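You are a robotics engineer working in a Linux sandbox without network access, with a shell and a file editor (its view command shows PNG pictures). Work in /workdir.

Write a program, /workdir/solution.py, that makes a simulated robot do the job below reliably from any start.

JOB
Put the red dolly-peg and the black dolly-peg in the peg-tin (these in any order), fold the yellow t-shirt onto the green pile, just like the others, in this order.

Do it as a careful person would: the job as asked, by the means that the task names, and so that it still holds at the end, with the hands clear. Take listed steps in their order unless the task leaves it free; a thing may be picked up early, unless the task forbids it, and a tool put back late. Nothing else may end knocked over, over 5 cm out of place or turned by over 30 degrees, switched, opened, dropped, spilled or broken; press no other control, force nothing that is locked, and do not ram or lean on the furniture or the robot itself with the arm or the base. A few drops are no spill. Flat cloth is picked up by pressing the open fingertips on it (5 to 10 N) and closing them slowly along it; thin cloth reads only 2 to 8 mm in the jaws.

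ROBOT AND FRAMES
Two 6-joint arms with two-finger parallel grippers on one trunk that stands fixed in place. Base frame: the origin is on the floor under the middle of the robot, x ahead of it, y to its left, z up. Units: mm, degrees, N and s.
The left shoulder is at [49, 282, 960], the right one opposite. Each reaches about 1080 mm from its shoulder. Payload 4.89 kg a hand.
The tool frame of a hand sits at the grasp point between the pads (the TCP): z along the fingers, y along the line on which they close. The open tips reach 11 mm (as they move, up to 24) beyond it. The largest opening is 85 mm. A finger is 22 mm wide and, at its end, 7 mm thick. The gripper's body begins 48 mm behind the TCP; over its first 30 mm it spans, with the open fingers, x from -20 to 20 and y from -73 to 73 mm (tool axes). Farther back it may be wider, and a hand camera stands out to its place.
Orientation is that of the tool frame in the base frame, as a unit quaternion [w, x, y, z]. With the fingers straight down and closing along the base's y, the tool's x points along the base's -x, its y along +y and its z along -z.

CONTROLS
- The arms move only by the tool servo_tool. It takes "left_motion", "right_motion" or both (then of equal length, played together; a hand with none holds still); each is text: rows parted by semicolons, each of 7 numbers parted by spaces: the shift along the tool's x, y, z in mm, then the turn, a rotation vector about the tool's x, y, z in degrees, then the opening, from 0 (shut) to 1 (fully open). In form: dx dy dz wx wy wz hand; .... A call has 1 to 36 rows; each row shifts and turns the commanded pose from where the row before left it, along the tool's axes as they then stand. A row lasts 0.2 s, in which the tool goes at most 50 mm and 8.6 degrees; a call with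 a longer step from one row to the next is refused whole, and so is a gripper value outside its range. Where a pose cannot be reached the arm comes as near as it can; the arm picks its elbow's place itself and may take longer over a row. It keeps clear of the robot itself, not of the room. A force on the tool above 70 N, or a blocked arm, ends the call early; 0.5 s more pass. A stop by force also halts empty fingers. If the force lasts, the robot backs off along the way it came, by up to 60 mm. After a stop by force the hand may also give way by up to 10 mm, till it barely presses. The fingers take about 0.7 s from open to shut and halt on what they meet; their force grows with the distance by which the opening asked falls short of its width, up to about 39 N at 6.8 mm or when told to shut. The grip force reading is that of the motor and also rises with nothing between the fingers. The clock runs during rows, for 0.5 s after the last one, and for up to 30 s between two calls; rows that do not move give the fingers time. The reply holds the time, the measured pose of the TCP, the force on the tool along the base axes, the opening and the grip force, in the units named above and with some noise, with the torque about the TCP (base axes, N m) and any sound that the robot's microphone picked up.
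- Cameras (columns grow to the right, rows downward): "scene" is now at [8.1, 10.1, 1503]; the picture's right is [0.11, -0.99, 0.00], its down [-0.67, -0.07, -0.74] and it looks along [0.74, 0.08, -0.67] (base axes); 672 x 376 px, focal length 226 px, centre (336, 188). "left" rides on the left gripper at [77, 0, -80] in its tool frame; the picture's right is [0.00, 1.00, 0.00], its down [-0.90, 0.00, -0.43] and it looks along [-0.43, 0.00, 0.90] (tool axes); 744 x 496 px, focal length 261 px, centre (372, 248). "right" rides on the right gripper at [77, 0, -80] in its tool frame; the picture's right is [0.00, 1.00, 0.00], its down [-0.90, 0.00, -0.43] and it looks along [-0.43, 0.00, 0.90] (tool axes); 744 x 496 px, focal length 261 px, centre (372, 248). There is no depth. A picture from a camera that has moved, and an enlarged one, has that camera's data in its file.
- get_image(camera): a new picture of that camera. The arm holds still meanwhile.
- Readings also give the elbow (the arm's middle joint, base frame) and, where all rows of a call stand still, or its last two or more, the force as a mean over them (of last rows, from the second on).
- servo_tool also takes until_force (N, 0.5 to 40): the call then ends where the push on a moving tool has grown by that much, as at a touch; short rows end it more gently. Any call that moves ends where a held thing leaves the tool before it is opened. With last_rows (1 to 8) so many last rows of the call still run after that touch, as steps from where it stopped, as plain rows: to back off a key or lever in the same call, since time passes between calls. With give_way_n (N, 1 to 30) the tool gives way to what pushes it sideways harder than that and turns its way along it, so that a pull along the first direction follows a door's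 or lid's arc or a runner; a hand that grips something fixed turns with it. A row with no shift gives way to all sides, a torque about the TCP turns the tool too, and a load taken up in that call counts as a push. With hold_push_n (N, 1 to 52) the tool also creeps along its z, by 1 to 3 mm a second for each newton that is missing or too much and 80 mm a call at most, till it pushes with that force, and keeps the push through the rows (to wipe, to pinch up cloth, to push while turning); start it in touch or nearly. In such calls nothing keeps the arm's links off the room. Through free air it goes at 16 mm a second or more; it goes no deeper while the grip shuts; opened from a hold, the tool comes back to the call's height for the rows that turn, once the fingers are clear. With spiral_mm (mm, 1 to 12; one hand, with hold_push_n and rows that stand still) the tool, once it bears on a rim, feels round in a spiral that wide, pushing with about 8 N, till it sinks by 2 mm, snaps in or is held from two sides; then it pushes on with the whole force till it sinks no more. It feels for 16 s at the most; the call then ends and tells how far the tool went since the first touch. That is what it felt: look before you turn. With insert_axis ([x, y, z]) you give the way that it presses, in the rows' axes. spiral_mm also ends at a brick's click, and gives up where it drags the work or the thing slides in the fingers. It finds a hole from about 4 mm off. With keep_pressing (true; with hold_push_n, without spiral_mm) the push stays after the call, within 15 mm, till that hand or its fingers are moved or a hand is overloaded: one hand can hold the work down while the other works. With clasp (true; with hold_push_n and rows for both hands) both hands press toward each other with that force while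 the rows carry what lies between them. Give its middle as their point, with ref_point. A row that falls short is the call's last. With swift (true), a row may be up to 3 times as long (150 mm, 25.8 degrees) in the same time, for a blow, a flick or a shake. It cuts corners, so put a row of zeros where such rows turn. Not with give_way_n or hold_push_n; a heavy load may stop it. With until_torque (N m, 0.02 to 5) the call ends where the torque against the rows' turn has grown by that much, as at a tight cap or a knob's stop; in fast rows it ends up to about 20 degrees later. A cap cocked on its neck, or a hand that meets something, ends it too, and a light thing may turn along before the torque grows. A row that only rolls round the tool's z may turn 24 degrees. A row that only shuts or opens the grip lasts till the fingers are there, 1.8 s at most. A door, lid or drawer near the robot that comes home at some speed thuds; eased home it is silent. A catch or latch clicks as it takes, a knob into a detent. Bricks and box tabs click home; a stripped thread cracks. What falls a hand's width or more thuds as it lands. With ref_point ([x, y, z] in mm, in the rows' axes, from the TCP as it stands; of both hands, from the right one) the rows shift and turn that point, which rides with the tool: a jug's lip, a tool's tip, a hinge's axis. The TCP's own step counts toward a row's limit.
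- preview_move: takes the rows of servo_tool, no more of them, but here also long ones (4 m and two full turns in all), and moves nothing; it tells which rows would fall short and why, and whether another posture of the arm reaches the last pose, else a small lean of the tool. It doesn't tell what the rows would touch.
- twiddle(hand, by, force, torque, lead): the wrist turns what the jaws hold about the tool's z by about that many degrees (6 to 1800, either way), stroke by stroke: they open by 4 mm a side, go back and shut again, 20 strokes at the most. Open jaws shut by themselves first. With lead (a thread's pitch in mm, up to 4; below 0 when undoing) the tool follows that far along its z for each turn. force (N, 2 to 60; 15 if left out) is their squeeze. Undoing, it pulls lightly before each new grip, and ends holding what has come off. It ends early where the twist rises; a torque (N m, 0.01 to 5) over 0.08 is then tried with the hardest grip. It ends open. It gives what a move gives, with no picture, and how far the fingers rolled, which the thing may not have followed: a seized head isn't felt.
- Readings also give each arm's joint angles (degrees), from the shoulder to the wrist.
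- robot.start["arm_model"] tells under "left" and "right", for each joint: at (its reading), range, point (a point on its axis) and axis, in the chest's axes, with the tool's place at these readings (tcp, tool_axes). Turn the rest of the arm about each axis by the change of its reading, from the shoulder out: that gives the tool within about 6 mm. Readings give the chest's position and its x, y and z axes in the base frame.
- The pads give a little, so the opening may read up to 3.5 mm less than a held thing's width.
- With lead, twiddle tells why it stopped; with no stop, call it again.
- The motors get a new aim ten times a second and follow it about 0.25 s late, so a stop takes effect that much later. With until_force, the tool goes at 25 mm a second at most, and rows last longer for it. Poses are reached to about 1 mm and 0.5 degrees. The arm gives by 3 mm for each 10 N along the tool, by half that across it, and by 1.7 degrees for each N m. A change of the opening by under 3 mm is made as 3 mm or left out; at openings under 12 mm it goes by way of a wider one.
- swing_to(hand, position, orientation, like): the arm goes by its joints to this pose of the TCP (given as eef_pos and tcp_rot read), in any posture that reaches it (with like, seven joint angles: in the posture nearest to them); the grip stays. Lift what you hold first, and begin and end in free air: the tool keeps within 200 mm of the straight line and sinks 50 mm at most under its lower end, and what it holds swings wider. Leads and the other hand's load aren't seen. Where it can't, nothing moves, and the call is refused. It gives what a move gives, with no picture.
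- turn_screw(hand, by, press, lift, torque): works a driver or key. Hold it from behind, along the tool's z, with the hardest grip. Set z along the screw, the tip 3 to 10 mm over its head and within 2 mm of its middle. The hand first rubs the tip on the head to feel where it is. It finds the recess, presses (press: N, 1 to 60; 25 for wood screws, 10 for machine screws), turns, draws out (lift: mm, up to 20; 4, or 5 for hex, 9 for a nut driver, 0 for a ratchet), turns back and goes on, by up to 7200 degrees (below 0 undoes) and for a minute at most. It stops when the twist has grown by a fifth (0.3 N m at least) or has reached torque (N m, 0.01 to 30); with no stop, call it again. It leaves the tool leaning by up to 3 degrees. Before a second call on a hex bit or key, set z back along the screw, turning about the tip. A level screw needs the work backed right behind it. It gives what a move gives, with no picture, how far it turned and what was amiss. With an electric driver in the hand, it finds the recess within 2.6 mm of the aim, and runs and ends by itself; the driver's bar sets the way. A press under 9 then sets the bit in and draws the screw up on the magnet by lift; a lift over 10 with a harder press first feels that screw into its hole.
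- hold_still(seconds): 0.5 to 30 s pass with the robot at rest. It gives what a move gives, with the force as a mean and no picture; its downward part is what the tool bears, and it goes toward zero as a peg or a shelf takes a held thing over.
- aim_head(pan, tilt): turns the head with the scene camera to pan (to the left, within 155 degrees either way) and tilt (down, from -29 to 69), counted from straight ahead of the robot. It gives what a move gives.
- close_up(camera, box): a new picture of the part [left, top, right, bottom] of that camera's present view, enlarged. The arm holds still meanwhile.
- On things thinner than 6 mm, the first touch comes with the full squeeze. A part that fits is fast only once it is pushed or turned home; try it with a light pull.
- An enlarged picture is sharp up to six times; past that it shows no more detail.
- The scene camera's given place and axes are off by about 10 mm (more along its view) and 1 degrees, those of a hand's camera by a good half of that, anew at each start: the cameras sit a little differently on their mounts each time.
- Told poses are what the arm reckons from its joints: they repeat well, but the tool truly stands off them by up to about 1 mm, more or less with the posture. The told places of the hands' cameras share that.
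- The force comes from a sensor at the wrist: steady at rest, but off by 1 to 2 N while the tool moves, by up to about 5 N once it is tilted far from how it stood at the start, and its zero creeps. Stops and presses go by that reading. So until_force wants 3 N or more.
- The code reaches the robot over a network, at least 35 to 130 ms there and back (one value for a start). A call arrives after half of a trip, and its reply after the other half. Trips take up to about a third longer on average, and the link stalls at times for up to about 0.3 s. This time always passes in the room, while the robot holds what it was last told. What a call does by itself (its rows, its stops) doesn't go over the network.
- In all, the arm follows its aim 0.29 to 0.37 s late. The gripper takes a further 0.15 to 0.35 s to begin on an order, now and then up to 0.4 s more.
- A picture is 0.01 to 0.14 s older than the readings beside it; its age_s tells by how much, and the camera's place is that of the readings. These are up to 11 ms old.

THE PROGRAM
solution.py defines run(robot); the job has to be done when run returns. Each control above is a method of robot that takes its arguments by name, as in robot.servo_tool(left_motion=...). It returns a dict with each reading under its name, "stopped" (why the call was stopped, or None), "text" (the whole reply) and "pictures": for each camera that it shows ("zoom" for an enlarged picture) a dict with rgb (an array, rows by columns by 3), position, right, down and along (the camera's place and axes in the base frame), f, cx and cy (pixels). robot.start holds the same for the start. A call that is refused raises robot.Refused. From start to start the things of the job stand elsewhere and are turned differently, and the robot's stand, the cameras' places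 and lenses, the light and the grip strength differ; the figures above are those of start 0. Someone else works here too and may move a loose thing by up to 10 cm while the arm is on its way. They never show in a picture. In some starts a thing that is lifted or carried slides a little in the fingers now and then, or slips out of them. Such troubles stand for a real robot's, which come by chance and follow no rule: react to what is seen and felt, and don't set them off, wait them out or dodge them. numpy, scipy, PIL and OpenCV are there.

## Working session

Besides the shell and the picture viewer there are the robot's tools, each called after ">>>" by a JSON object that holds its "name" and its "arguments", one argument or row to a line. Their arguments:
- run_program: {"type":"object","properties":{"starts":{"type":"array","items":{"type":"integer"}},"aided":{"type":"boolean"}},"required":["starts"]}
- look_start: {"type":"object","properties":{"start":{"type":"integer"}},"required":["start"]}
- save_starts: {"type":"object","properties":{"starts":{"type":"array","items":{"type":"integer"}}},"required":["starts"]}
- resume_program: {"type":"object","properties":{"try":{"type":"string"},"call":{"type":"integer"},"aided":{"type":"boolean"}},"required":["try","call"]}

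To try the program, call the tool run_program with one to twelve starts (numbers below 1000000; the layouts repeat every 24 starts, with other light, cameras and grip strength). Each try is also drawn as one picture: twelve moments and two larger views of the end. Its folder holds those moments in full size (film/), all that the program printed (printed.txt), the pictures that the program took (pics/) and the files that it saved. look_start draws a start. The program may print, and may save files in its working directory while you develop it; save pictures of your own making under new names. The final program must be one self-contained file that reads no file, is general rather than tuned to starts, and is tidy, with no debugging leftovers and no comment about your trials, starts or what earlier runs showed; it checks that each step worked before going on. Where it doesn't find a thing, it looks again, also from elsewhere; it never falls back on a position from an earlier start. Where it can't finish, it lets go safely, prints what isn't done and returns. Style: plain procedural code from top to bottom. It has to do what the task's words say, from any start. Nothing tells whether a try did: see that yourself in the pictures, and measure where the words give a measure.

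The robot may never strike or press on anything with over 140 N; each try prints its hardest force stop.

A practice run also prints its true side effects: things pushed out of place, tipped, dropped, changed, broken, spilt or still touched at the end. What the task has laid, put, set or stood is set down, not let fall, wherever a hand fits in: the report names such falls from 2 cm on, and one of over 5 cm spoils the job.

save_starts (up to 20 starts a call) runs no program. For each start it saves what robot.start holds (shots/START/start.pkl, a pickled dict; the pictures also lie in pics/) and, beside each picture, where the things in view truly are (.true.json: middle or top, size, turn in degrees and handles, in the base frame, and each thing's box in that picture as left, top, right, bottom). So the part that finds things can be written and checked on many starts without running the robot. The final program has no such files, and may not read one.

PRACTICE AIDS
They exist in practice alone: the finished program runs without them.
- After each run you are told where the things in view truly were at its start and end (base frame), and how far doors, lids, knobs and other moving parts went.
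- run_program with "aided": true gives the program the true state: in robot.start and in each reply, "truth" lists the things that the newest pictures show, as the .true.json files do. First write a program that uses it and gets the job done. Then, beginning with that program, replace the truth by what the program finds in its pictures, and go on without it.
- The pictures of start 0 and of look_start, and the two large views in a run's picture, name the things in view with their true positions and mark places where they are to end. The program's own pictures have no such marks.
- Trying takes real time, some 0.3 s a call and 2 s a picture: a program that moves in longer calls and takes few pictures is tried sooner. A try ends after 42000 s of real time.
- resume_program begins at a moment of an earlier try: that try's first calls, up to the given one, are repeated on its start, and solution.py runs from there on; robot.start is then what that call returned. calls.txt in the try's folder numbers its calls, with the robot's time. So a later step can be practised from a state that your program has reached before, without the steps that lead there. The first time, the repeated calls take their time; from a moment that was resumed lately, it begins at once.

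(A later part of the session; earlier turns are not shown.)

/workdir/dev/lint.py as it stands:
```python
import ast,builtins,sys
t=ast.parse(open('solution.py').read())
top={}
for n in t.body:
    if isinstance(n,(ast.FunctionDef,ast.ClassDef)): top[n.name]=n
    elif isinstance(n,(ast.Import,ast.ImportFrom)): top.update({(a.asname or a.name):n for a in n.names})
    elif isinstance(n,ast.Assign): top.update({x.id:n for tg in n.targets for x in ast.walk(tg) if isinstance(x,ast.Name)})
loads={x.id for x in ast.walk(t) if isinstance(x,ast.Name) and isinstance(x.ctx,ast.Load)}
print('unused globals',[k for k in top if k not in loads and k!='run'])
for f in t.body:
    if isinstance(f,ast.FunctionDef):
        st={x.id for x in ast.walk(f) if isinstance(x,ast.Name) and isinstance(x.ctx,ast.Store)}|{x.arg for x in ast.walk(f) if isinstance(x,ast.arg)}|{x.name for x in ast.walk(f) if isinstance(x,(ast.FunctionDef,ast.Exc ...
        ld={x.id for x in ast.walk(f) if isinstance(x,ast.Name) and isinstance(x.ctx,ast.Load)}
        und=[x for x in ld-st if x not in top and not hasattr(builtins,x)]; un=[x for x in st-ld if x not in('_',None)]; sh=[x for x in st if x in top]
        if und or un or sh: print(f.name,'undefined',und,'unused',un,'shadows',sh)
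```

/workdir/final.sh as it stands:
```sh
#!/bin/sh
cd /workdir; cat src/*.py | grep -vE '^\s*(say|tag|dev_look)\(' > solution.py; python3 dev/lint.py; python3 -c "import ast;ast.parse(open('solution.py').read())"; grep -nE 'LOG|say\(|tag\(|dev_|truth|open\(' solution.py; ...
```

```bash
cd /workdir && ./final.sh && md5sum solution.py && wc -l solution.py && cat v/t31_new.txt | tail -30; grep -c False v/t31_new.txt; ls runs | tail -30
```

```text
unused globals []
1838 solution.py
0
a32b460c547ddc369b0fa97bd785d533  solution.py
a32b460c547ddc369b0fa97bd785d533  solution.py
1838 solution.py
      True True 60[21,21,21,21] 90[24,21,21,21] 48[22,21,21,21] 40[21,21,21,21] 90[24,21,21,21] 31[22,21,21,21] 2.6s
      True True 60[21,21,21,21] 90[21,21,21,21] 48[21,21,21,21] 40[21,21,21,21] 90[21,21,21,21] 31[21,21,21,21] 2.9s
16 590 12 ['68/24/h32 -68/20/h32', '68/29/h32 -68/20/h32']
      True True 20[21,21,21,21] 90[22,21,21,21] 50[21,21,21,21] 40[21,21,21,21] 90[21,21,21,21] 69[21,21,21,21] 3.3s
      True True 20[21,21,21,21] 90[23,21,21,21] 50[22,21,21,21] 40[21,21,21,21] 90[23,21,21,21] 69[22,21,21,21] 2.9s
      True True 20[21,21,21,21] 90[20,21,21,21] 50[21,21,21,21] 40[21,21,21,21] 90[20,21,21,21] 69[21,21,21,21] 3.3s
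17 590 0 ['68/24/h32 -68/24/h32', '68/24/h32 -68/20/h32']
      True True 50[21,21,21,21] 90[22,21,21,21] 51[21,21,21,21] 40[21,21,21,21] 90[22,21,21,21] 38[21,21,21,21] 2.9s
      True True 50[21,21,21,21] 90[25,21,21,21] 51[22,21,21,21] 40[21,21,21,21] 90[24,21,21,21] 38[22,21,21,21] 2.5s
      True True 50[21,21,21,21] 100[21,21,16,16] 41[21,21,21,21] 40[21,21,21,21] 90[21,21,21,21] 38[21,21,21,21] 2.8s
18 590 0 ['68/24/h32 -68/24/h32', '68/24/h32 -68/20/h32']
      True True 40[21,21,21,21] 90[22,21,21,21] 48[21,21,21,21] 40[21,21,21,21] 90[22,21,21,21] 51[21,21,21,21] 2.9s
      True True 40[21,21,21,21] 90[25,21,21,21] 48[22,21,21,21] 40[21,21,21,21] 90[24,21,21,21] 51[22,21,21,21] 2.5s
      True True 40[21,21,21,21] 90[21,21,21,21] 48[21,21,21,21] 40[21,21,21,21] 90[21,21,21,21] 51[21,21,21,21] 3.1s
19 590 87 ['68/34/h32 -68/15/h32', '63/35/h32 -68/15/h32']
      True True 30[21,21,21,21] 100[21,21,21,21] 42[21,21,21,21] 40[21,21,21,21] 100[21,21,21,21] 47[21,21,21,21] 2.9s
      True True 30[21,21,21,21] 100[23,21,21,20] 42[21,21,21,21] 40[21,21,21,21] 100[23,21,21,18] 47[21,21,21,21] 3.0s
      True True 30[21,21,21,21] 100[20,21,21,21] 42[21,21,21,21] 40[21,21,21,21] 100[20,21,21,21] 47[21,21,21,21] 3.0s
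20 590 0 ['68/24/h32 -68/24/h32', '68/24/h32 -68/20/h32']
      True True 60[21,21,16,16] 90[22,21,21,21] 48[21,21,21,21] 40[21,21,21,21] 90[22,21,21,21] 31[21,21,21,21] 2.9s
      True True 60[21,21,21,21] 90[25,21,21,21] 48[22,21,21,21] 40[21,21,21,21] 90[24,21,21,21] 31[22,21,21,21] 9.3s
      True True 60[21,21,21,21] 90[21,21,21,21] 48[21,21,21,21] 40[21,21,21,21] 90[21,21,21,21] 31[21,21,21,21] 11.4s
22 638 41 ['48/35/h32 -63/35/h32', '38/34/h32 -68/34/h32']
      True True 50[21,21,21,18] 100[24,21,21,15] 38[21,21,21,21] 40[21,21,21,18] 100[25,21,21,15] 32[21,21,21,21] 3.2s
      True True 50[21,21,21,17] 90[28,21,21,16] 48[24,21,21,21] 40[21,21,21,17] 90[28,21,21,17] 42[25,21,21,21] 2.0s
      True True 50[21,21,21,19] 100[21,21,21,16] 38[21,21,21,21] 40[21,21,21,20] 100[22,21,21,17] 32[21,21,21,21] 2.2s
23 590 42 ['68/29/h32 -68/20/h32', '68/29/h32 -68/15/h32']
      True True 10[21,21,21,21] 100[21,21,21,21] 45[21,21,21,21] 40[21,21,21,21] 100[21,21,21,21] 64[21,21,21,21] 3.2s
      True True 20[21,21,21,20] 90[22,21,21,20] 45[21,21,21,21] 40[21,21,21,21] 100[23,21,21,18] 64[21,21,21,21] 2.8s
      True True 110[20,21,21,21] 45[21,21,21,21] 40[21,21,21,21] 100[20,21,21,21] 64[21,21,21,21] 1.8s
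0
021_start151
021_start153
021_start158
021_start160
021_start163
021_start165
022_start145
022_start147
022_start152
022_start154
022_start155
022_start159
022_start162
022_start164
022_start166
022_start175
022_start182
022_start187
023_start145
023_start147
023_start148
023_start150
023_start152
023_start154
023_start155
023_start157
023_start158
023_start165
023_start182
023_start187
```

```bash
cd /workdir && diff dev/bak022/solution.py solution.py
```

```text
655a656,662
> def peg_clearance(peg, points):
>     """The least gap that each set of points keeps to a lying peg."""
>     offsets, axis = points - peg[0], np.array([*direction(peg[1]), 0.0])
>     along = np.clip(offsets @ axis, -PEG_LENGTH / 2, PEG_LENGTH / 2)
>     return np.linalg.norm(offsets - along[..., None] * axis, axis=-1).min(-1) - PEG_WIDTH / 2
> 
> 
693,694c700,701
<             room = np.minimum(-box_distance(tin, ends).max(-1) - 13.0,
<                               tin_clearance(position[:, None] + shape @ rotation.transpose(0, 2, 1)))
---
>             gripper = position[:, None] + shape @ rotation.transpose(0, 2, 1)
>             room = np.minimum(-box_distance(tin, ends).max(-1) - 13.0, tin_clearance(gripper))
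697a705
>                 room = np.minimum(room, peg_clearance(lying, gripper) + 5.0)
791,792c799,800
< def peg_in_tin(colour):
<     """Look into the tin from close by; return the peg as (middle, heading) if it lies there."""
---
> def look_into_tin(wanted):
>     """Look into the tin from close by; return those of the wanted pegs that lie there, as (middle, heading) by colour."""
797,800c805,819
<     likeness = colours(picture)["red" if colour == "red" else "soot"]
<     score, middle, angle = best_bar(picture, likeness, tin[:2] - 150, tin[:2] + 150, S["table"] + 14.0,
<                                     lambda cells: in_box(tin, cells))
<     return (middle, angle) if score > 0.5 else None
---
>     bars = {colour: best_bar(picture, colours(picture)["red" if colour == "red" else "soot"], tin[:2] - 150, tin[:2] + 150,
>                              S["table"] + 14.0, lambda cells: in_box(tin, cells)) for colour in wanted}
>     return {colour: bar[1:] for colour, bar in bars.items() if bar[0] > 0.5}
> 
> 
> def wipe_fingers():
>     """If a peg's slot is wedged on a finger of the right hand, so that it cannot shut, strip the peg off on the table."""
>     for pitch in (22.0, -22.0, 30.0, -30.0):
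>         set_opening({"right": 0.0})
>         if grip_width("right") < 2.0:
>             return
>         way = [tips_at((740.0, S["pile"][1] + 300.0 + np.sign(pitch) * along), height, tool(90.0, pitch), FULL_OPENING)
>                for along, height in ((-40, 110.0), (-40, 4.0), (40, 4.0), (40, 110.0))]
>         travel({"right": way[0]})
>         move({"right": way[1:]}, speed=110.0)
804,805c823,824
<     """Put both pegs in the tin, and list the colours of those that are there."""
<     waiting, lying = list(PEG_COLOURS), None
---
>     """Put both pegs in the tin, and keep a list of the colours of those that are there."""
>     order, lying = list(PEG_COLOURS), None
806a826
>         waiting = [colour for colour in order if colour not in done]
809c829
<         colour = waiting[0]
---
>         colour, placed = waiting[0], list(done)
813d832
<         released = False
819,820c838,847
<             released = pick_peg("right", colour, peg, plan[0]) and lay_peg_in_tin(lying, plan[0])
<         seen = peg_in_tin(colour) if released or peg is None else None
---
>             if pick_peg("right", colour, peg, plan[0]) and lay_peg_in_tin(lying, plan[0]):
>                 placed.append(colour)
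>         order.reverse()
>         if peg is not None and colour not in placed:
>             withdraw(["right"])
>             continue
>         inside = look_into_tin(done + [colour])
>         unseen = [other for other in placed if other not in inside]
>         if unseen:
>             wipe_fingers()
822,826c849,850
<         if seen is not None or (released and find_peg(table_view(), colour) is None):
<             done.append(waiting.pop(0))
<             lying = seen
<         else:
<             waiting.reverse()
---
>         done[:] = list(inside) + [other for other in unseen if find_peg(table_view(), other) is None]
>         lying = next(iter(inside.values()), None)
1485c1509
<     The fingers slant, to touch the lowest shirt alone; less so while a hand's camera has to pass over the yellow one."""
---
>     The fingers slant, to touch the lowest shirt alone."""
1487d1510
<     pitches = (27.0, 21.0, 16.0) if S["covered"] else (21.0, 16.0)
1490c1513
<             options = [[way for pitch in pitches for flip in (1, -1)
---
>             options = [[way for pitch in (21.0, 16.0) for flip in (1, -1)
```

```bash
cd /workdir && mkdir -p dev/bak024 && cp -r src solution.py dev/bak024/ && md5sum dev/bak024/solution.py && python3 -c "import ast;ast.parse(open('solution.py').read());print('ok')" && grep -n "open(\|pickle\|truth\|savez\|imwrite" solution.py
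```

```text
a32b460c547ddc369b0fa97bd785d533  dev/bak024/solution.py
ok
```

>>> {"name": "run_program", "arguments": {
  "starts": [168,170,171,172,173,174,177,180,184,188,189,191]
}}

```text
start 168: the program ran to its end; ended at 432 s after 213 calls; force stops 0; side effects: none; picture: runs/024_start168/film.png
truly, at the start (base frame, mm): red dolly-peg middle [729.0, 54.0, 748.0], turned 180.0 degrees; peg tin top [1048.0, -340.0, 744.0], turned -94.0 degrees; black dolly-peg middle [738.0, -31.0, 748.0], turned 94.0 degrees; yellow harvest t-shirt middle [835.0, 323.0, 766.0], its own corners (two of the hem, then the upper outer ends) [[850.0, 312.0, 741.0], [835.0, 377.0, 741.0], [825.0, 418.0, 745.0], [876.0, 233.0, 741.0]], the middle of its top edge [869.0, 433.0, 741.0], 24% lying open; folded harvest t-shirt middle [765.0, -362.0, 771.0], turned -101.0 degrees; folded harvest t-shirt middle [763.0, -362.0, 750.0], turned -104.0 degrees
truly, at the end (base frame, mm): red dolly-peg middle [1067.0, -337.0, 752.0], turned 83.0 degrees; peg tin top [1048.0, -340.0, 744.0], turned -94.0 degrees; black dolly-peg middle [1046.0, -349.0, 752.0], turned 85.0 degrees; yellow harvest t-shirt middle [748.0, -350.0, 796.0], its own corners (two of the hem, then the upper outer ends) [[836.0, -352.0, 797.0], [822.0, -380.0, 792.0], [755.0, -355.0, 786.0], [765.0, -285.0, 795.0]], the middle of its top edge [855.0, -379.0, 783.0], 27% lying open

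start 170: the program ran to its end; ended at 406 s after 205 calls; force stops 0; side effects: none; picture: runs/024_start170/film.png
truly, at the start (base frame, mm): red dolly-peg middle [721.0, 109.0, 748.0], turned -95.0 degrees; peg tin top [1078.0, -333.0, 744.0], turned -104.0 degrees; black dolly-peg middle [657.0, -40.0, 748.0], turned 104.0 degrees; yellow harvest t-shirt middle [783.0, 381.0, 766.0], its own corners (two of the hem, then the upper outer ends) [[798.0, 371.0, 741.0], [778.0, 435.0, 741.0], [765.0, 475.0, 745.0], [830.0, 295.0, 741.0]], the middle of its top edge [808.0, 493.0, 741.0], 24% lying open; folded harvest t-shirt middle [800.0, -304.0, 771.0], turned -87.0 degrees; folded harvest t-shirt middle [800.0, -299.0, 750.0], turned -89.0 degrees
truly, at the end (base frame, mm): red dolly-peg middle [1099.0, -360.0, 752.0], turned -119.0 degrees; peg tin top [1078.0, -333.0, 744.0], turned -104.0 degrees; black dolly-peg middle [1095.0, -326.0, 752.0], turned 60.0 degrees; yellow harvest t-shirt middle [771.0, -304.0, 795.0], its own corners (two of the hem, then the upper outer ends) [[861.0, -288.0, 797.0], [855.0, -325.0, 800.0], [791.0, -343.0, 791.0], [753.0, -271.0, 800.0]], the middle of its top edge [877.0, -291.0, 785.0], 28% lying open

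start 171: the program ran to its end; ended at 428 s after 215 calls; force stops 0; side effects: none; picture: runs/024_start171/film.png
truly, at the start (base frame, mm): red dolly-peg middle [721.0, 126.0, 748.0], turned -114.0 degrees; black dolly-peg middle [830.0, 236.0, 748.0], turned 10.0 degrees; yellow harvest t-shirt middle [795.0, 479.0, 766.0], its own corners (two of the hem, then the upper outer ends) [[812.0, 472.0, 741.0], [778.0, 529.0, 741.0], [756.0, 565.0, 745.0], [861.0, 406.0, 741.0]], the middle of its top edge [793.0, 594.0, 741.0], 24% lying open; folded harvest t-shirt middle [778.0, -295.0, 771.0], turned -95.0 degrees
truly, at the end (base frame, mm): red dolly-peg middle [1078.0, -305.0, 752.0], turned -122.0 degrees; peg tin top [1072.0, -287.0, 744.0], turned -92.0 degrees; black dolly-peg middle [1074.0, -272.0, 752.0], turned 58.0 degrees; yellow harvest t-shirt middle [729.0, -294.0, 797.0], its own corners (two of the hem, then the upper outer ends) [[809.0, -279.0, 791.0], [805.0, -311.0, 791.0], [735.0, -328.0, 790.0], [711.0, -228.0, 791.0]], the middle of its top edge [848.0, -299.0, 783.0], 28% lying open

start 172: the program ran to its end; ended at 410 s after 206 calls; force stops 0; side effects: none; picture: runs/024_start172/film.png
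truly, at the start (base frame, mm): red dolly-peg middle [839.0, 117.0, 748.0], turned 92.0 degrees; peg tin top [1008.0, -269.0, 744.0], turned -89.0 degrees; black dolly-peg middle [794.0, -55.0, 748.0], turned -159.0 degrees; yellow harvest t-shirt middle [794.0, 374.0, 766.0], its own corners (two of the hem, then the upper outer ends) [[811.0, 366.0, 741.0], [782.0, 426.0, 741.0], [763.0, 464.0, 745.0], [854.0, 296.0, 741.0]], the middle of its top edge [802.0, 489.0, 741.0], 24% lying open; folded harvest t-shirt middle [795.0, -330.0, 771.0], turned -91.0 degrees; folded harvest t-shirt middle [793.0, -329.0, 750.0], turned -94.0 degrees
truly, at the end (base frame, mm): red dolly-peg middle [1026.0, -265.0, 752.0], turned 81.0 degrees; peg tin top [1008.0, -269.0, 744.0], turned -89.0 degrees; black dolly-peg middle [1001.0, -250.0, 752.0], turned 84.0 degrees; yellow harvest t-shirt middle [754.0, -328.0, 795.0], its own corners (two of the hem, then the upper outer ends) [[854.0, -316.0, 793.0], [834.0, -346.0, 798.0], [778.0, -376.0, 790.0], [743.0, -273.0, 790.0]], the middle of its top edge [863.0, -325.0, 788.0], 28% lying open

start 173: the program ran to its end; ended at 754 s after 340 calls; force stops 0; side effects: none; picture: runs/024_start173/film.png
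truly, at the start (base frame, mm): red dolly-peg middle [873.0, -181.0, 748.0], turned 52.0 degrees; peg tin top [1092.0, -479.0, 744.0], turned -109.0 degrees; black dolly-peg middle [689.0, 97.0, 748.0], turned 12.0 degrees; yellow harvest t-shirt middle [763.0, 218.0, 766.0], its own corners (two of the hem, then the upper outer ends) [[776.0, 205.0, 741.0], [767.0, 271.0, 741.0], [761.0, 313.0, 745.0], [795.0, 125.0, 741.0]], the middle of its top edge [807.0, 324.0, 741.0], 24% lying open; folded harvest t-shirt middle [849.0, -488.0, 771.0], turned -71.0 degrees; folded harvest t-shirt middle [847.0, -482.0, 750.0], turned -74.0 degrees
truly, at the end (base frame, mm): red dolly-peg middle [1099.0, -506.0, 752.0], turned 54.0 degrees; peg tin top [1092.0, -479.0, 744.0], turned -110.0 degrees; black dolly-peg middle [1096.0, -473.0, 752.0], turned -125.0 degrees; yellow harvest t-shirt middle [819.0, -486.0, 796.0], its own corners (two of the hem, then the upper outer ends) [[896.0, -447.0, 792.0], [907.0, -471.0, 796.0], [838.0, -479.0, 790.0], [788.0, -427.0, 797.0]], the middle of its top edge [923.0, -453.0, 783.0], 26% lying open

start 174: the program ran to its end; ended at 416 s after 207 calls; force stops 0; side effects: none; picture: runs/024_start174/film.png
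truly, at the start (base frame, mm): red dolly-peg middle [767.0, 31.0, 748.0], turned -103.0 degrees; peg tin top [1082.0, -405.0, 744.0], turned -57.0 degrees; black dolly-peg middle [764.0, -114.0, 748.0], turned 95.0 degrees; yellow harvest t-shirt middle [833.0, 268.0, 766.0], its own corners (two of the hem, then the upper outer ends) [[848.0, 258.0, 741.0], [828.0, 322.0, 741.0], [815.0, 362.0, 745.0], [881.0, 182.0, 741.0]], the middle of its top edge [858.0, 381.0, 741.0], 23% lying open; folded harvest t-shirt middle [799.0, -431.0, 771.0], turned -114.0 degrees; folded harvest t-shirt middle [797.0, -422.0, 750.0], turned -117.0 degrees
truly, at the end (base frame, mm): red dolly-peg middle [1086.0, -379.0, 752.0], turned 134.0 degrees; peg tin top [1082.0, -405.0, 744.0], turned -57.0 degrees; black dolly-peg middle [1087.0, -407.0, 752.0], turned -50.0 degrees; yellow harvest t-shirt middle [794.0, -422.0, 795.0], its own corners (two of the hem, then the upper outer ends) [[876.0, -447.0, 793.0], [863.0, -464.0, 796.0], [803.0, -446.0, 790.0], [837.0, -389.0, 790.0]], the middle of its top edge [887.0, -476.0, 783.0], 27% lying open

start 177: the program ran to its end; ended at 409 s after 207 calls; force stops 0; side effects: none; picture: runs/024_start177/film.png
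truly, at the start (base frame, mm): red dolly-peg middle [680.0, -178.0, 748.0], turned 165.0 degrees; peg tin top [1058.0, -562.0, 744.0], turned -74.0 degrees; black dolly-peg middle [800.0, -306.0, 748.0], turned 20.0 degrees; yellow harvest t-shirt middle [769.0, 73.0, 766.0], its own corners (two of the hem, then the upper outer ends) [[784.0, 61.0, 741.0], [769.0, 126.0, 741.0], [759.0, 167.0, 745.0], [810.0, -17.0, 741.0]], the middle of its top edge [803.0, 182.0, 741.0], 24% lying open
truly, at the end (base frame, mm): red dolly-peg middle [1053.0, -537.0, 752.0], turned 140.0 degrees; peg tin top [1058.0, -562.0, 744.0], turned -74.0 degrees; black dolly-peg middle [1065.0, -579.0, 752.0], turned 136.0 degrees; yellow harvest t-shirt middle [804.0, -709.0, 795.0], its own corners (two of the hem, then the upper outer ends) [[906.0, -708.0, 790.0], [892.0, -734.0, 799.0], [813.0, -752.0, 790.0], [753.0, -623.0, 789.0]], the middle of its top edge [911.0, -728.0, 789.0], 27% lying open

start 180: the program ran to its end; ended at 519 s after 295 calls; force stops 0; side effects: pw dolly was dropped, not set down; picture: runs/024_start180/film.png
truly, at the start (base frame, mm): red dolly-peg middle [891.0, 74.0, 748.0], turned -39.0 degrees; peg tin top [1106.0, -352.0, 744.0], turned -68.0 degrees; black dolly-peg middle [784.0, 13.0, 748.0], turned 32.0 degrees; yellow harvest t-shirt middle [869.0, 300.0, 766.0], its own corners (two of the hem, then the upper outer ends) [[886.0, 292.0, 741.0], [857.0, 352.0, 741.0], [838.0, 390.0, 745.0], [929.0, 222.0, 741.0]], the middle of its top edge [878.0, 415.0, 741.0], 24% lying open; folded harvest t-shirt middle [825.0, -400.0, 771.0], turned -72.0 degrees; folded harvest t-shirt middle [823.0,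 -394.0, 750.0], turned -74.0 degrees
truly, at the end (base frame, mm): red dolly-peg middle [85.0, 149.0, 54.0], turned -22.0 degrees; peg tin top [1106.0, -352.0, 744.0], turned -68.0 degrees; black dolly-peg middle [1109.0, -331.0, 752.0], turned -49.0 degrees; yellow harvest t-shirt middle [796.0, -405.0, 796.0], its own corners (two of the hem, then the upper outer ends) [[868.0, -354.0, 797.0], [877.0, -393.0, 798.0], [799.0, -387.0, 809.0], [795.0, -375.0, 790.0]], the middle of its top edge [902.0, -371.0, 783.0], 28% lying open
Not done: the red peg is not in the tin.

start 184: the program ran to its end; ended at 401 s after 201 calls; force stops 0; side effects: none; picture: runs/024_start184/film.png
truly, at the start (base frame, mm): red dolly-peg middle [719.0, 212.0, 748.0], turned -1.0 degrees; peg tin top [1043.0, -223.0, 744.0], turned -72.0 degrees; black dolly-peg middle [763.0, 84.0, 748.0], turned -111.0 degrees; yellow harvest t-shirt middle [842.0, 359.0, 766.0], its own corners (two of the hem, then the upper outer ends) [[860.0, 354.0, 741.0], [822.0, 409.0, 741.0], [797.0, 443.0, 745.0], [913.0, 291.0, 741.0]], the middle of its top edge [832.0, 474.0, 741.0], 24% lying open; folded harvest t-shirt middle [793.0, -290.0, 771.0], turned -69.0 degrees; folded harvest t-shirt middle [791.0, -286.0, 750.0], turned -72.0 degrees
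truly, at the end (base frame, mm): red dolly-peg middle [1062.0, -211.0, 752.0], turned -61.0 degrees; peg tin top [1043.0, -223.0, 744.0], turned -72.0 degrees; black dolly-peg middle [1052.0, -227.0, 752.0], turned -60.0 degrees; yellow harvest t-shirt middle [766.0, -303.0, 796.0], its own corners (two of the hem, then the upper outer ends) [[836.0, -256.0, 798.0], [852.0, -287.0, 794.0], [790.0, -357.0, 790.0], [762.0, -246.0, 790.0]], the middle of its top edge [872.0, -272.0, 783.0], 27% lying open

start 188: the program ran to its end; ended at 450 s after 234 calls; force stops 0; side effects: none; picture: runs/024_start188/film.png
truly, at the start (base frame, mm): red dolly-peg middle [713.0, 171.0, 748.0], turned 180.0 degrees; peg tin top [1069.0, -255.0, 744.0], turned -92.0 degrees; black dolly-peg middle [671.0, 297.0, 748.0], turned 160.0 degrees; yellow harvest t-shirt middle [785.0, 458.0, 766.0], its own corners (two of the hem, then the upper outer ends) [[804.0, 458.0, 741.0], [752.0, 501.0, 741.0], [719.0, 527.0, 745.0], [873.0, 413.0, 741.0]], the middle of its top edge [745.0, 566.0, 741.0], 24% lying open; folded harvest t-shirt middle [846.0, -184.0, 771.0], turned -106.0 degrees; folded harvest t-shirt middle [844.0, -180.0, 750.0], turned -109.0 degrees
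truly, at the end (base frame, mm): red dolly-peg middle [1081.0, -285.0, 752.0], turned -121.0 degrees; peg tin top [1069.0, -255.0, 744.0], turned -92.0 degrees; black dolly-peg middle [1074.0, -246.0, 752.0], turned 56.0 degrees; yellow harvest t-shirt middle [825.0, -173.0, 795.0], its own corners (two of the hem, then the upper outer ends) [[894.0, -184.0, 797.0], [894.0, -200.0, 795.0], [812.0, -239.0, 792.0], [859.0, -169.0, 794.0]], the middle of its top edge [933.0, -211.0, 783.0], 27% lying open

start 189: the program ran to its end; ended at 391 s after 201 calls; force stops 0; side effects: none; picture: runs/024_start189/film.png
truly, at the start (base frame, mm): red dolly-peg middle [671.0, -21.0, 748.0], turned 178.0 degrees; black dolly-peg middle [741.0, 199.0, 748.0], turned -155.0 degrees; yellow harvest t-shirt middle [817.0, 314.0, 766.0], its own corners (two of the hem, then the upper outer ends) [[835.0, 306.0, 741.0], [801.0, 364.0, 741.0], [779.0, 400.0, 745.0], [884.0, 241.0, 741.0]], the middle of its top edge [817.0, 429.0, 741.0], 24% lying open; folded harvest t-shirt middle [790.0, -252.0, 771.0], turned -65.0 degrees; folded harvest t-shirt middle [786.0, -252.0, 750.0], turned -68.0 degrees
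truly, at the end (base frame, mm): red dolly-peg middle [1088.0, -346.0, 752.0], turned 42.0 degrees; peg tin top [1082.0, -327.0, 744.0], turned -115.0 degrees; black dolly-peg middle [1078.0, -332.0, 752.0], turned -137.0 degrees; yellow harvest t-shirt middle [780.0, -268.0, 795.0], its own corners (two of the hem, then the upper outer ends) [[847.0, -222.0, 798.0], [858.0, -257.0, 790.0], [791.0, -291.0, 793.0], [783.0, -230.0, 791.0]], the middle of its top edge [892.0, -243.0, 783.0], 28% lying open

start 191: the program ran to its end; ended at 399 s after 201 calls; force stops 0; side effects: none; picture: runs/024_start191/film.png
truly, at the start (base frame, mm): red dolly-peg middle [642.0, 248.0, 748.0], turned 137.0 degrees; peg tin top [1066.0, -192.0, 744.0], turned -56.0 degrees; black dolly-peg middle [741.0, 161.0, 748.0], turned 50.0 degrees; yellow harvest t-shirt middle [817.0, 475.0, 766.0], its own corners (two of the hem, then the upper outer ends) [[836.0, 472.0, 741.0], [790.0, 521.0, 741.0], [760.0, 551.0, 745.0], [898.0, 418.0, 741.0]], the middle of its top edge [790.0, 586.0, 741.0], 24% lying open; folded harvest t-shirt middle [780.0, -223.0, 771.0], turned -64.0 degrees; folded harvest t-shirt middle [776.0, -223.0, 750.0], turned -66.0 degrees
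truly, at the end (base frame, mm): red dolly-peg middle [1073.0, -169.0, 752.0], turned -34.0 degrees; peg tin top [1066.0, -192.0, 744.0], turned -56.0 degrees; black dolly-peg middle [1077.0, -192.0, 752.0], turned -34.0 degrees; yellow harvest t-shirt middle [765.0, -236.0, 796.0], its own corners (two of the hem, then the upper outer ends) [[839.0, -188.0, 797.0], [840.0, -221.0, 790.0], [819.0, -267.0, 790.0], [727.0, -169.0, 795.0]], the middle of its top edge [875.0, -192.0, 783.0], 28% lying open
```

```bash
cd /workdir && md5sum solution.py && for s in 168 170 171 172 173 174 177 180 184 188 189 191; do echo "== $s"; cat runs/024_start$s/printed.txt | tail -8; done; sed -n 1,40p dev/u1.py; sed -n 1,60p dev/u2.py
```

```text
a32b460c547ddc369b0fa97bd785d533  solution.py
== 168
== 170
== 171
== 172
== 173
== 174
== 177
== 180
Not done: the red peg is not in the tin.
== 184
== 188
== 189
== 191
import sys; sys.path.insert(0,'dev')
from t8b import *
import json,re,multiprocessing as mp
G['say']=G['tag']=G['dev_look']=lambda *a:0
def pics(r):
    out=[]
    for f in sorted(glob.glob(f'runs/{r}/pics/*.png')):
        n,c=os.path.basename(f)[:-4].split('_'); j=json.load(open(f[:-4]+'.json'))
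        p={k:np.array(v) if isinstance(v,list) else v for k,v in j.items()}
        p.update(rgb=np.ascontiguousarray(cv2.imread(f)[...,::-1]),n=int(n),kind=c,truth=None,camera=c if c!='zoom' else 'scene' if p['position'][2]>1400 else 'right'); out.append(p)
    return [p for p in out if p['n']]
def prepare(r):
    P=pics(r); S.clear(); S.update(table=740.,covered=False,white={},whole={},mount={c:np.zeros(6) for c in('left','right','scene')})
    f=f'runs/{r}/cal.pkl'
    if os.path.exists(f): S.update(pickle.load(open(f,'rb'))); return P
    whole=P[0]; ps=P[1:10]; S['white']['scene']=G['table_colour'](ps[0]); middle=.5*np.mean(G['table_ends'](whole))
    G['calibrate'](ps); S['edges']=(G['table_front'](ps[1:3],middle),*G['table_ends'](whole))
    S['pile']=G['find_pile'](P[10]); S['tin']=G['find_box'](P[10],'blue')
    pickle.dump({k:S[k] for k in('mount','white','edges','pile','tin')},open(f,'wb')); return P
def pairs(P): return [(a,b) for a,b in zip(P[10:],P[11:]) if a['kind']=='left' and b['kind']=='right' and b['n']==a['n']+1]
def green_box(pair):
    px=lambda p:G['ndimage'].binary_fill_holes(G['morph'](G['colours'](p)['green'],cv2.MORPH_CLOSE,2))
    m=G['footprint'](pair,S['pile'][5]-4.,px)
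    return None if m is None or m.sum()*4<30000 else G['rectangle'](G['outline_of'](m))
if __name__=='__main__':
    def f(r): prepare(r); return r,S['edges'],S['pile'].round()
    with mp.get_context('fork').Pool(2) as p:
        for x in p.map(f,runs(int(sys.argv[1]))): print(*x)
from u1 import *
# the yellow outline against the pile as measured just before it was covered
ims=[]
for r in runs(int(sys.argv[1])):
    P=prepare(r); st=pairs(P); boxes=[green_box(s) for s in st]
    lays=[k for k in range(1,len(st)) if boxes[k] is None and boxes[k-1] is not None and abs(G['wrap'](boxes[k-1][3],180))<20 and G['footprint'](st[k],56.) is not None
          and np.linalg.norm(G['table_cells']()[G['footprint'](st[k],56.)].mean(0)-boxes[k-1][0])<40]
    lays=lays or []
    if not lays:
        for k in range(2,len(st)):
            m=G['footprint'](st[k],56.)
            if boxes[k] is None and m is not None:
                prev=[b for b in boxes[:k] if b is not None]
                if prev and np.linalg.norm(G['table_cells']()[m].mean(0)-prev[-1][0])<40 and not(lays and k-lays[-1]<9): lays.append(k)
    for k in lays:
        b=[b for b in boxes[:k] if b is not None][-1]; lie=[*b[0],180+G['wrap'](b[3],180),0.]
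        seen=G['describe'](st[k],14.,42.); loc=G['to_shirt'](lie,seen['outline']); mid=loc[np.abs(loc[:,0])<60]
        print(r,'laid #%d'%st[k][0]['n'],'pile %.0fx%.0f'%b[1:3],'across %.0f %.0f'%(loc[:,0].min(),loc[:,0].max()),'along %.0f (median %.0f) %.0f'%(loc[:,1].min(),np.median(mid[mid[:,1]<0,1]),loc[:,1].max()),'print %.0f'%G['to_shirt'](lie,seen['print'])[:,0].mean())
    seen=G['describe'](st[-1],14.,42.); c,l,w,t=G['rectangle'](seen['outline']); print('      end size %.0f x %.0f  turn %.0f (home %.0f)'%(l,w,t,S['pile'][2]),'h50/90',np.percentile(G['value_at'](seen['height'],seen['spots'][G['value_at'](seen['inside'],seen['spots'])>8]),(50,90)))
    for p in st[-1]:
        im=top(p,c-170,c+169.99,z=786.,step=.85,truth=False); cv2.putText(im,r[4:]+' '+p['camera'],(3,12),0,.45,(0,0,0)); ims.append(im)
mont(ims[:12],'v/a.png',4); mont(ims[12:] or ims,'v/b.png',4)
```

View /workdir/runs/024_start180/film.png

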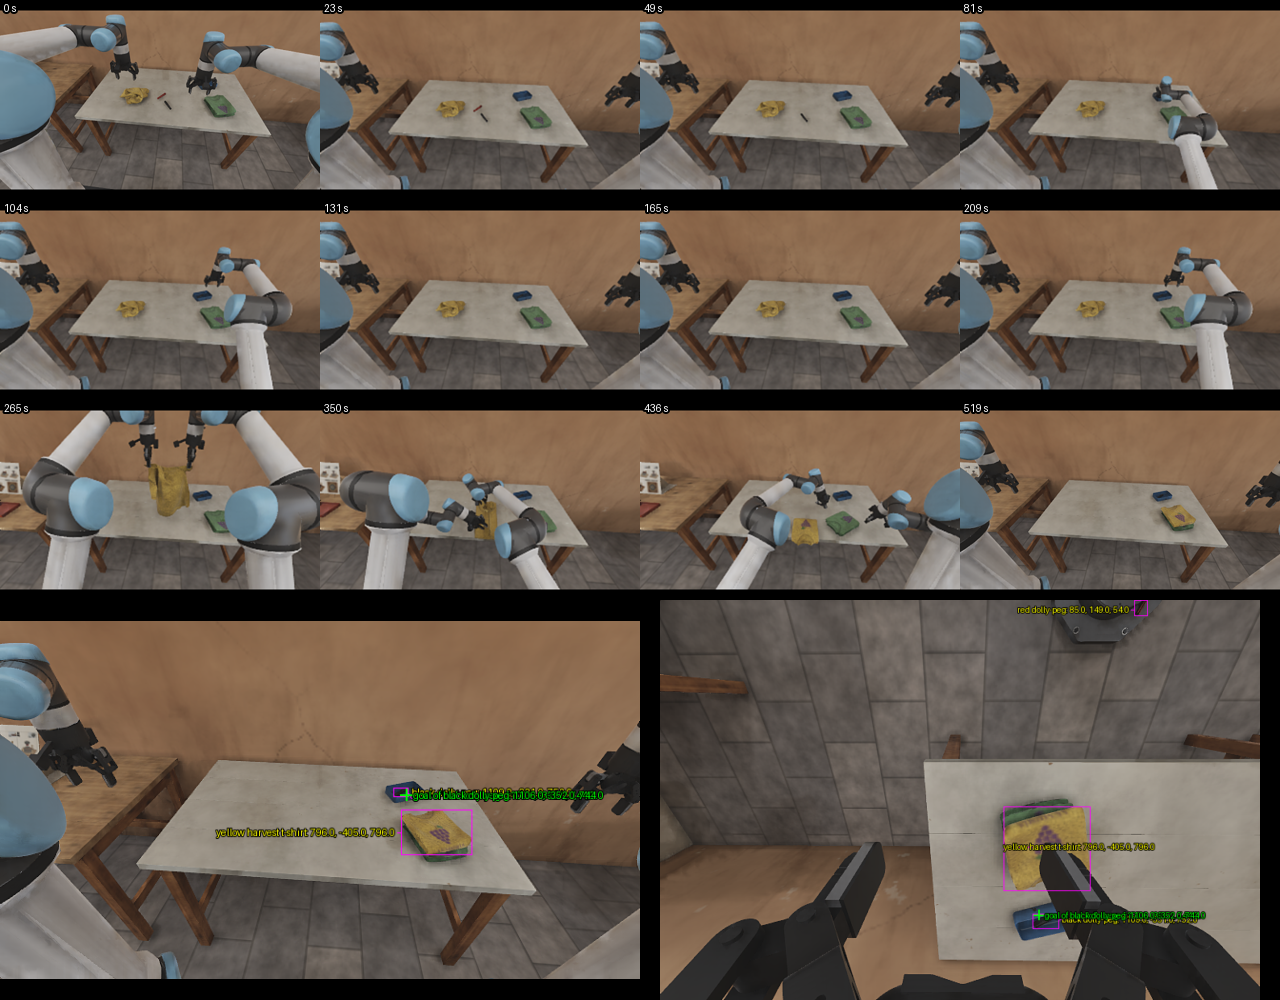

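```bash
cd /workdir && head -120 runs/024_start180/calls.txt | cut -c1-220; ls runs/024_start180/pics | head -80
```

```text
1 1.1 s aim_head
2 3.2 s servo_tool
3 3.2 s get_image
4 3.3 s close_up
5 5.5 s servo_tool
6 6.7 s hold_still
7 6.7 s get_image
8 6.8 s get_image
9 8.2 s servo_tool
10 9.3 s hold_still
11 9.3 s get_image
12 9.4 s get_image
13 11.4 s servo_tool
14 12.5 s hold_still
15 12.5 s get_image
16 12.6 s get_image
17 14.0 s servo_tool
18 15.1 s hold_still
19 15.1 s get_image
20 15.2 s get_image
21 23.2 s servo_tool
22 23.2 s close_up
23 23.5 s close_up
24 23.6 s close_up
25 24.3 s close_up
26 27.9 s servo_tool
27 27.9 s get_image
28 29.7 s servo_tool
29 31.2 s servo_tool
30 32.6 s servo_tool
31 34.1 s servo_tool
32 37.1 s servo_tool
33 38.5 s servo_tool
34 40.0 s servo_tool
35 43.0 s servo_tool
36 43.0 s close_up
37 43.2 s close_up
38 45.7 s servo_tool
39 45.8 s get_image
40 49.1 s servo_tool
41 52.0 s servo_tool
42 52.1 s get_image
43 55.4 s servo_tool
44 58.0 s servo_tool
45 58.0 s get_image
46 58.1 s close_up
47 60.4 s servo_tool
48 60.5 s close_up
49 60.6 s close_up
50 65.2 s servo_tool
51 65.2 s get_image
52 67.1 s servo_tool
53 68.5 s servo_tool
54 70.0 s servo_tool
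55 71.4 s servo_tool
56 75.5 s servo_tool
57 75.6 s get_image
58 78.3 s servo_tool
59 80.9 s servo_tool
60 82.2 s servo_tool
61 84.4 s servo_tool
62 86.2 s servo_tool
63 86.3 s get_image
64 86.3 s close_up
65 89.3 s servo_tool
66 89.4 s close_up
67 89.5 s close_up
68 92.9 s servo_tool
69 92.9 s get_image
70 96.3 s servo_tool
71 98.3 s servo_tool
72 98.4 s get_image
73 100.9 s servo_tool
74 103.5 s servo_tool
75 103.6 s get_image
76 103.7 s close_up
77 106.0 s servo_tool
78 106.0 s close_up
79 106.2 s close_up
80 109.5 s servo_tool
81 109.6 s get_image
82 113.0 s servo_tool
83 115.9 s servo_tool
84 115.9 s get_image
85 119.3 s servo_tool
86 122.0 s servo_tool
87 122.0 s get_image
88 122.1 s close_up
89 124.3 s servo_tool
90 124.3 s close_up
91 124.4 s close_up
92 127.8 s servo_tool
93 127.9 s get_image
94 131.2 s servo_tool
95 133.3 s servo_tool
96 133.3 s get_image
97 136.7 s servo_tool
98 139.3 s servo_tool
99 139.3 s get_image
100 139.4 s close_up
101 141.6 s servo_tool
102 141.6 s close_up
103 141.8 s close_up
104 144.3 s servo_tool
105 144.3 s get_image
106 146.9 s servo_tool
107 149.9 s servo_tool
108 149.9 s get_image
109 153.3 s servo_tool
110 155.9 s servo_tool
111 156.0 s get_image
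112 156.0 s close_up
113 159.1 s servo_tool
114 159.1 s close_up
115 159.3 s close_up
116 161.9 s servo_tool
117 161.9 s get_image
118 165.3 s servo_tool
119 168.2 s servo_tool
120 168.2 s get_image
000_left.json
000_left.png
000_right.json
000_right.png
000_scene.json
000_scene.png
003_scene.json
003_scene.png
004_zoom.json
004_zoom.png
007_left.json
007_left.png
008_right.json
008_right.png
012_left.json
012_left.png
013_right.json
013_right.png
016_left.json
016_left.png
017_right.json
017_right.png
021_left.json
021_left.png
022_right.json
022_right.png
025_zoom.json
025_zoom.png
026_zoom.json
026_zoom.png
027_zoom.json
027_zoom.png
028_zoom.json
028_zoom.png
030_left.json
030_left.png
042_zoom.json
042_zoom.png
043_zoom.json
043_zoom.png
045_left.json
045_left.png
049_right.json
049_right.png
053_right.json
053_right.png
054_zoom.json
054_zoom.png
056_zoom.json
056_zoom.png
058_zoom.json
058_zoom.png
060_right.json
060_right.png
068_right.json
068_right.png
076_right.json
076_right.png
077_zoom.json
077_zoom.png
079_zoom.json
079_zoom.png
080_zoom.json
080_zoom.png
083_left.json
083_left.png
087_right.json
087_right.png
091_right.json
091_right.png
092_zoom.json
092_zoom.png
094_zoom.json
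094_zoom.png
095_zoom.json
095_zoom.png
098_left.json
098_left.png
102_right.json
102_right.png
```

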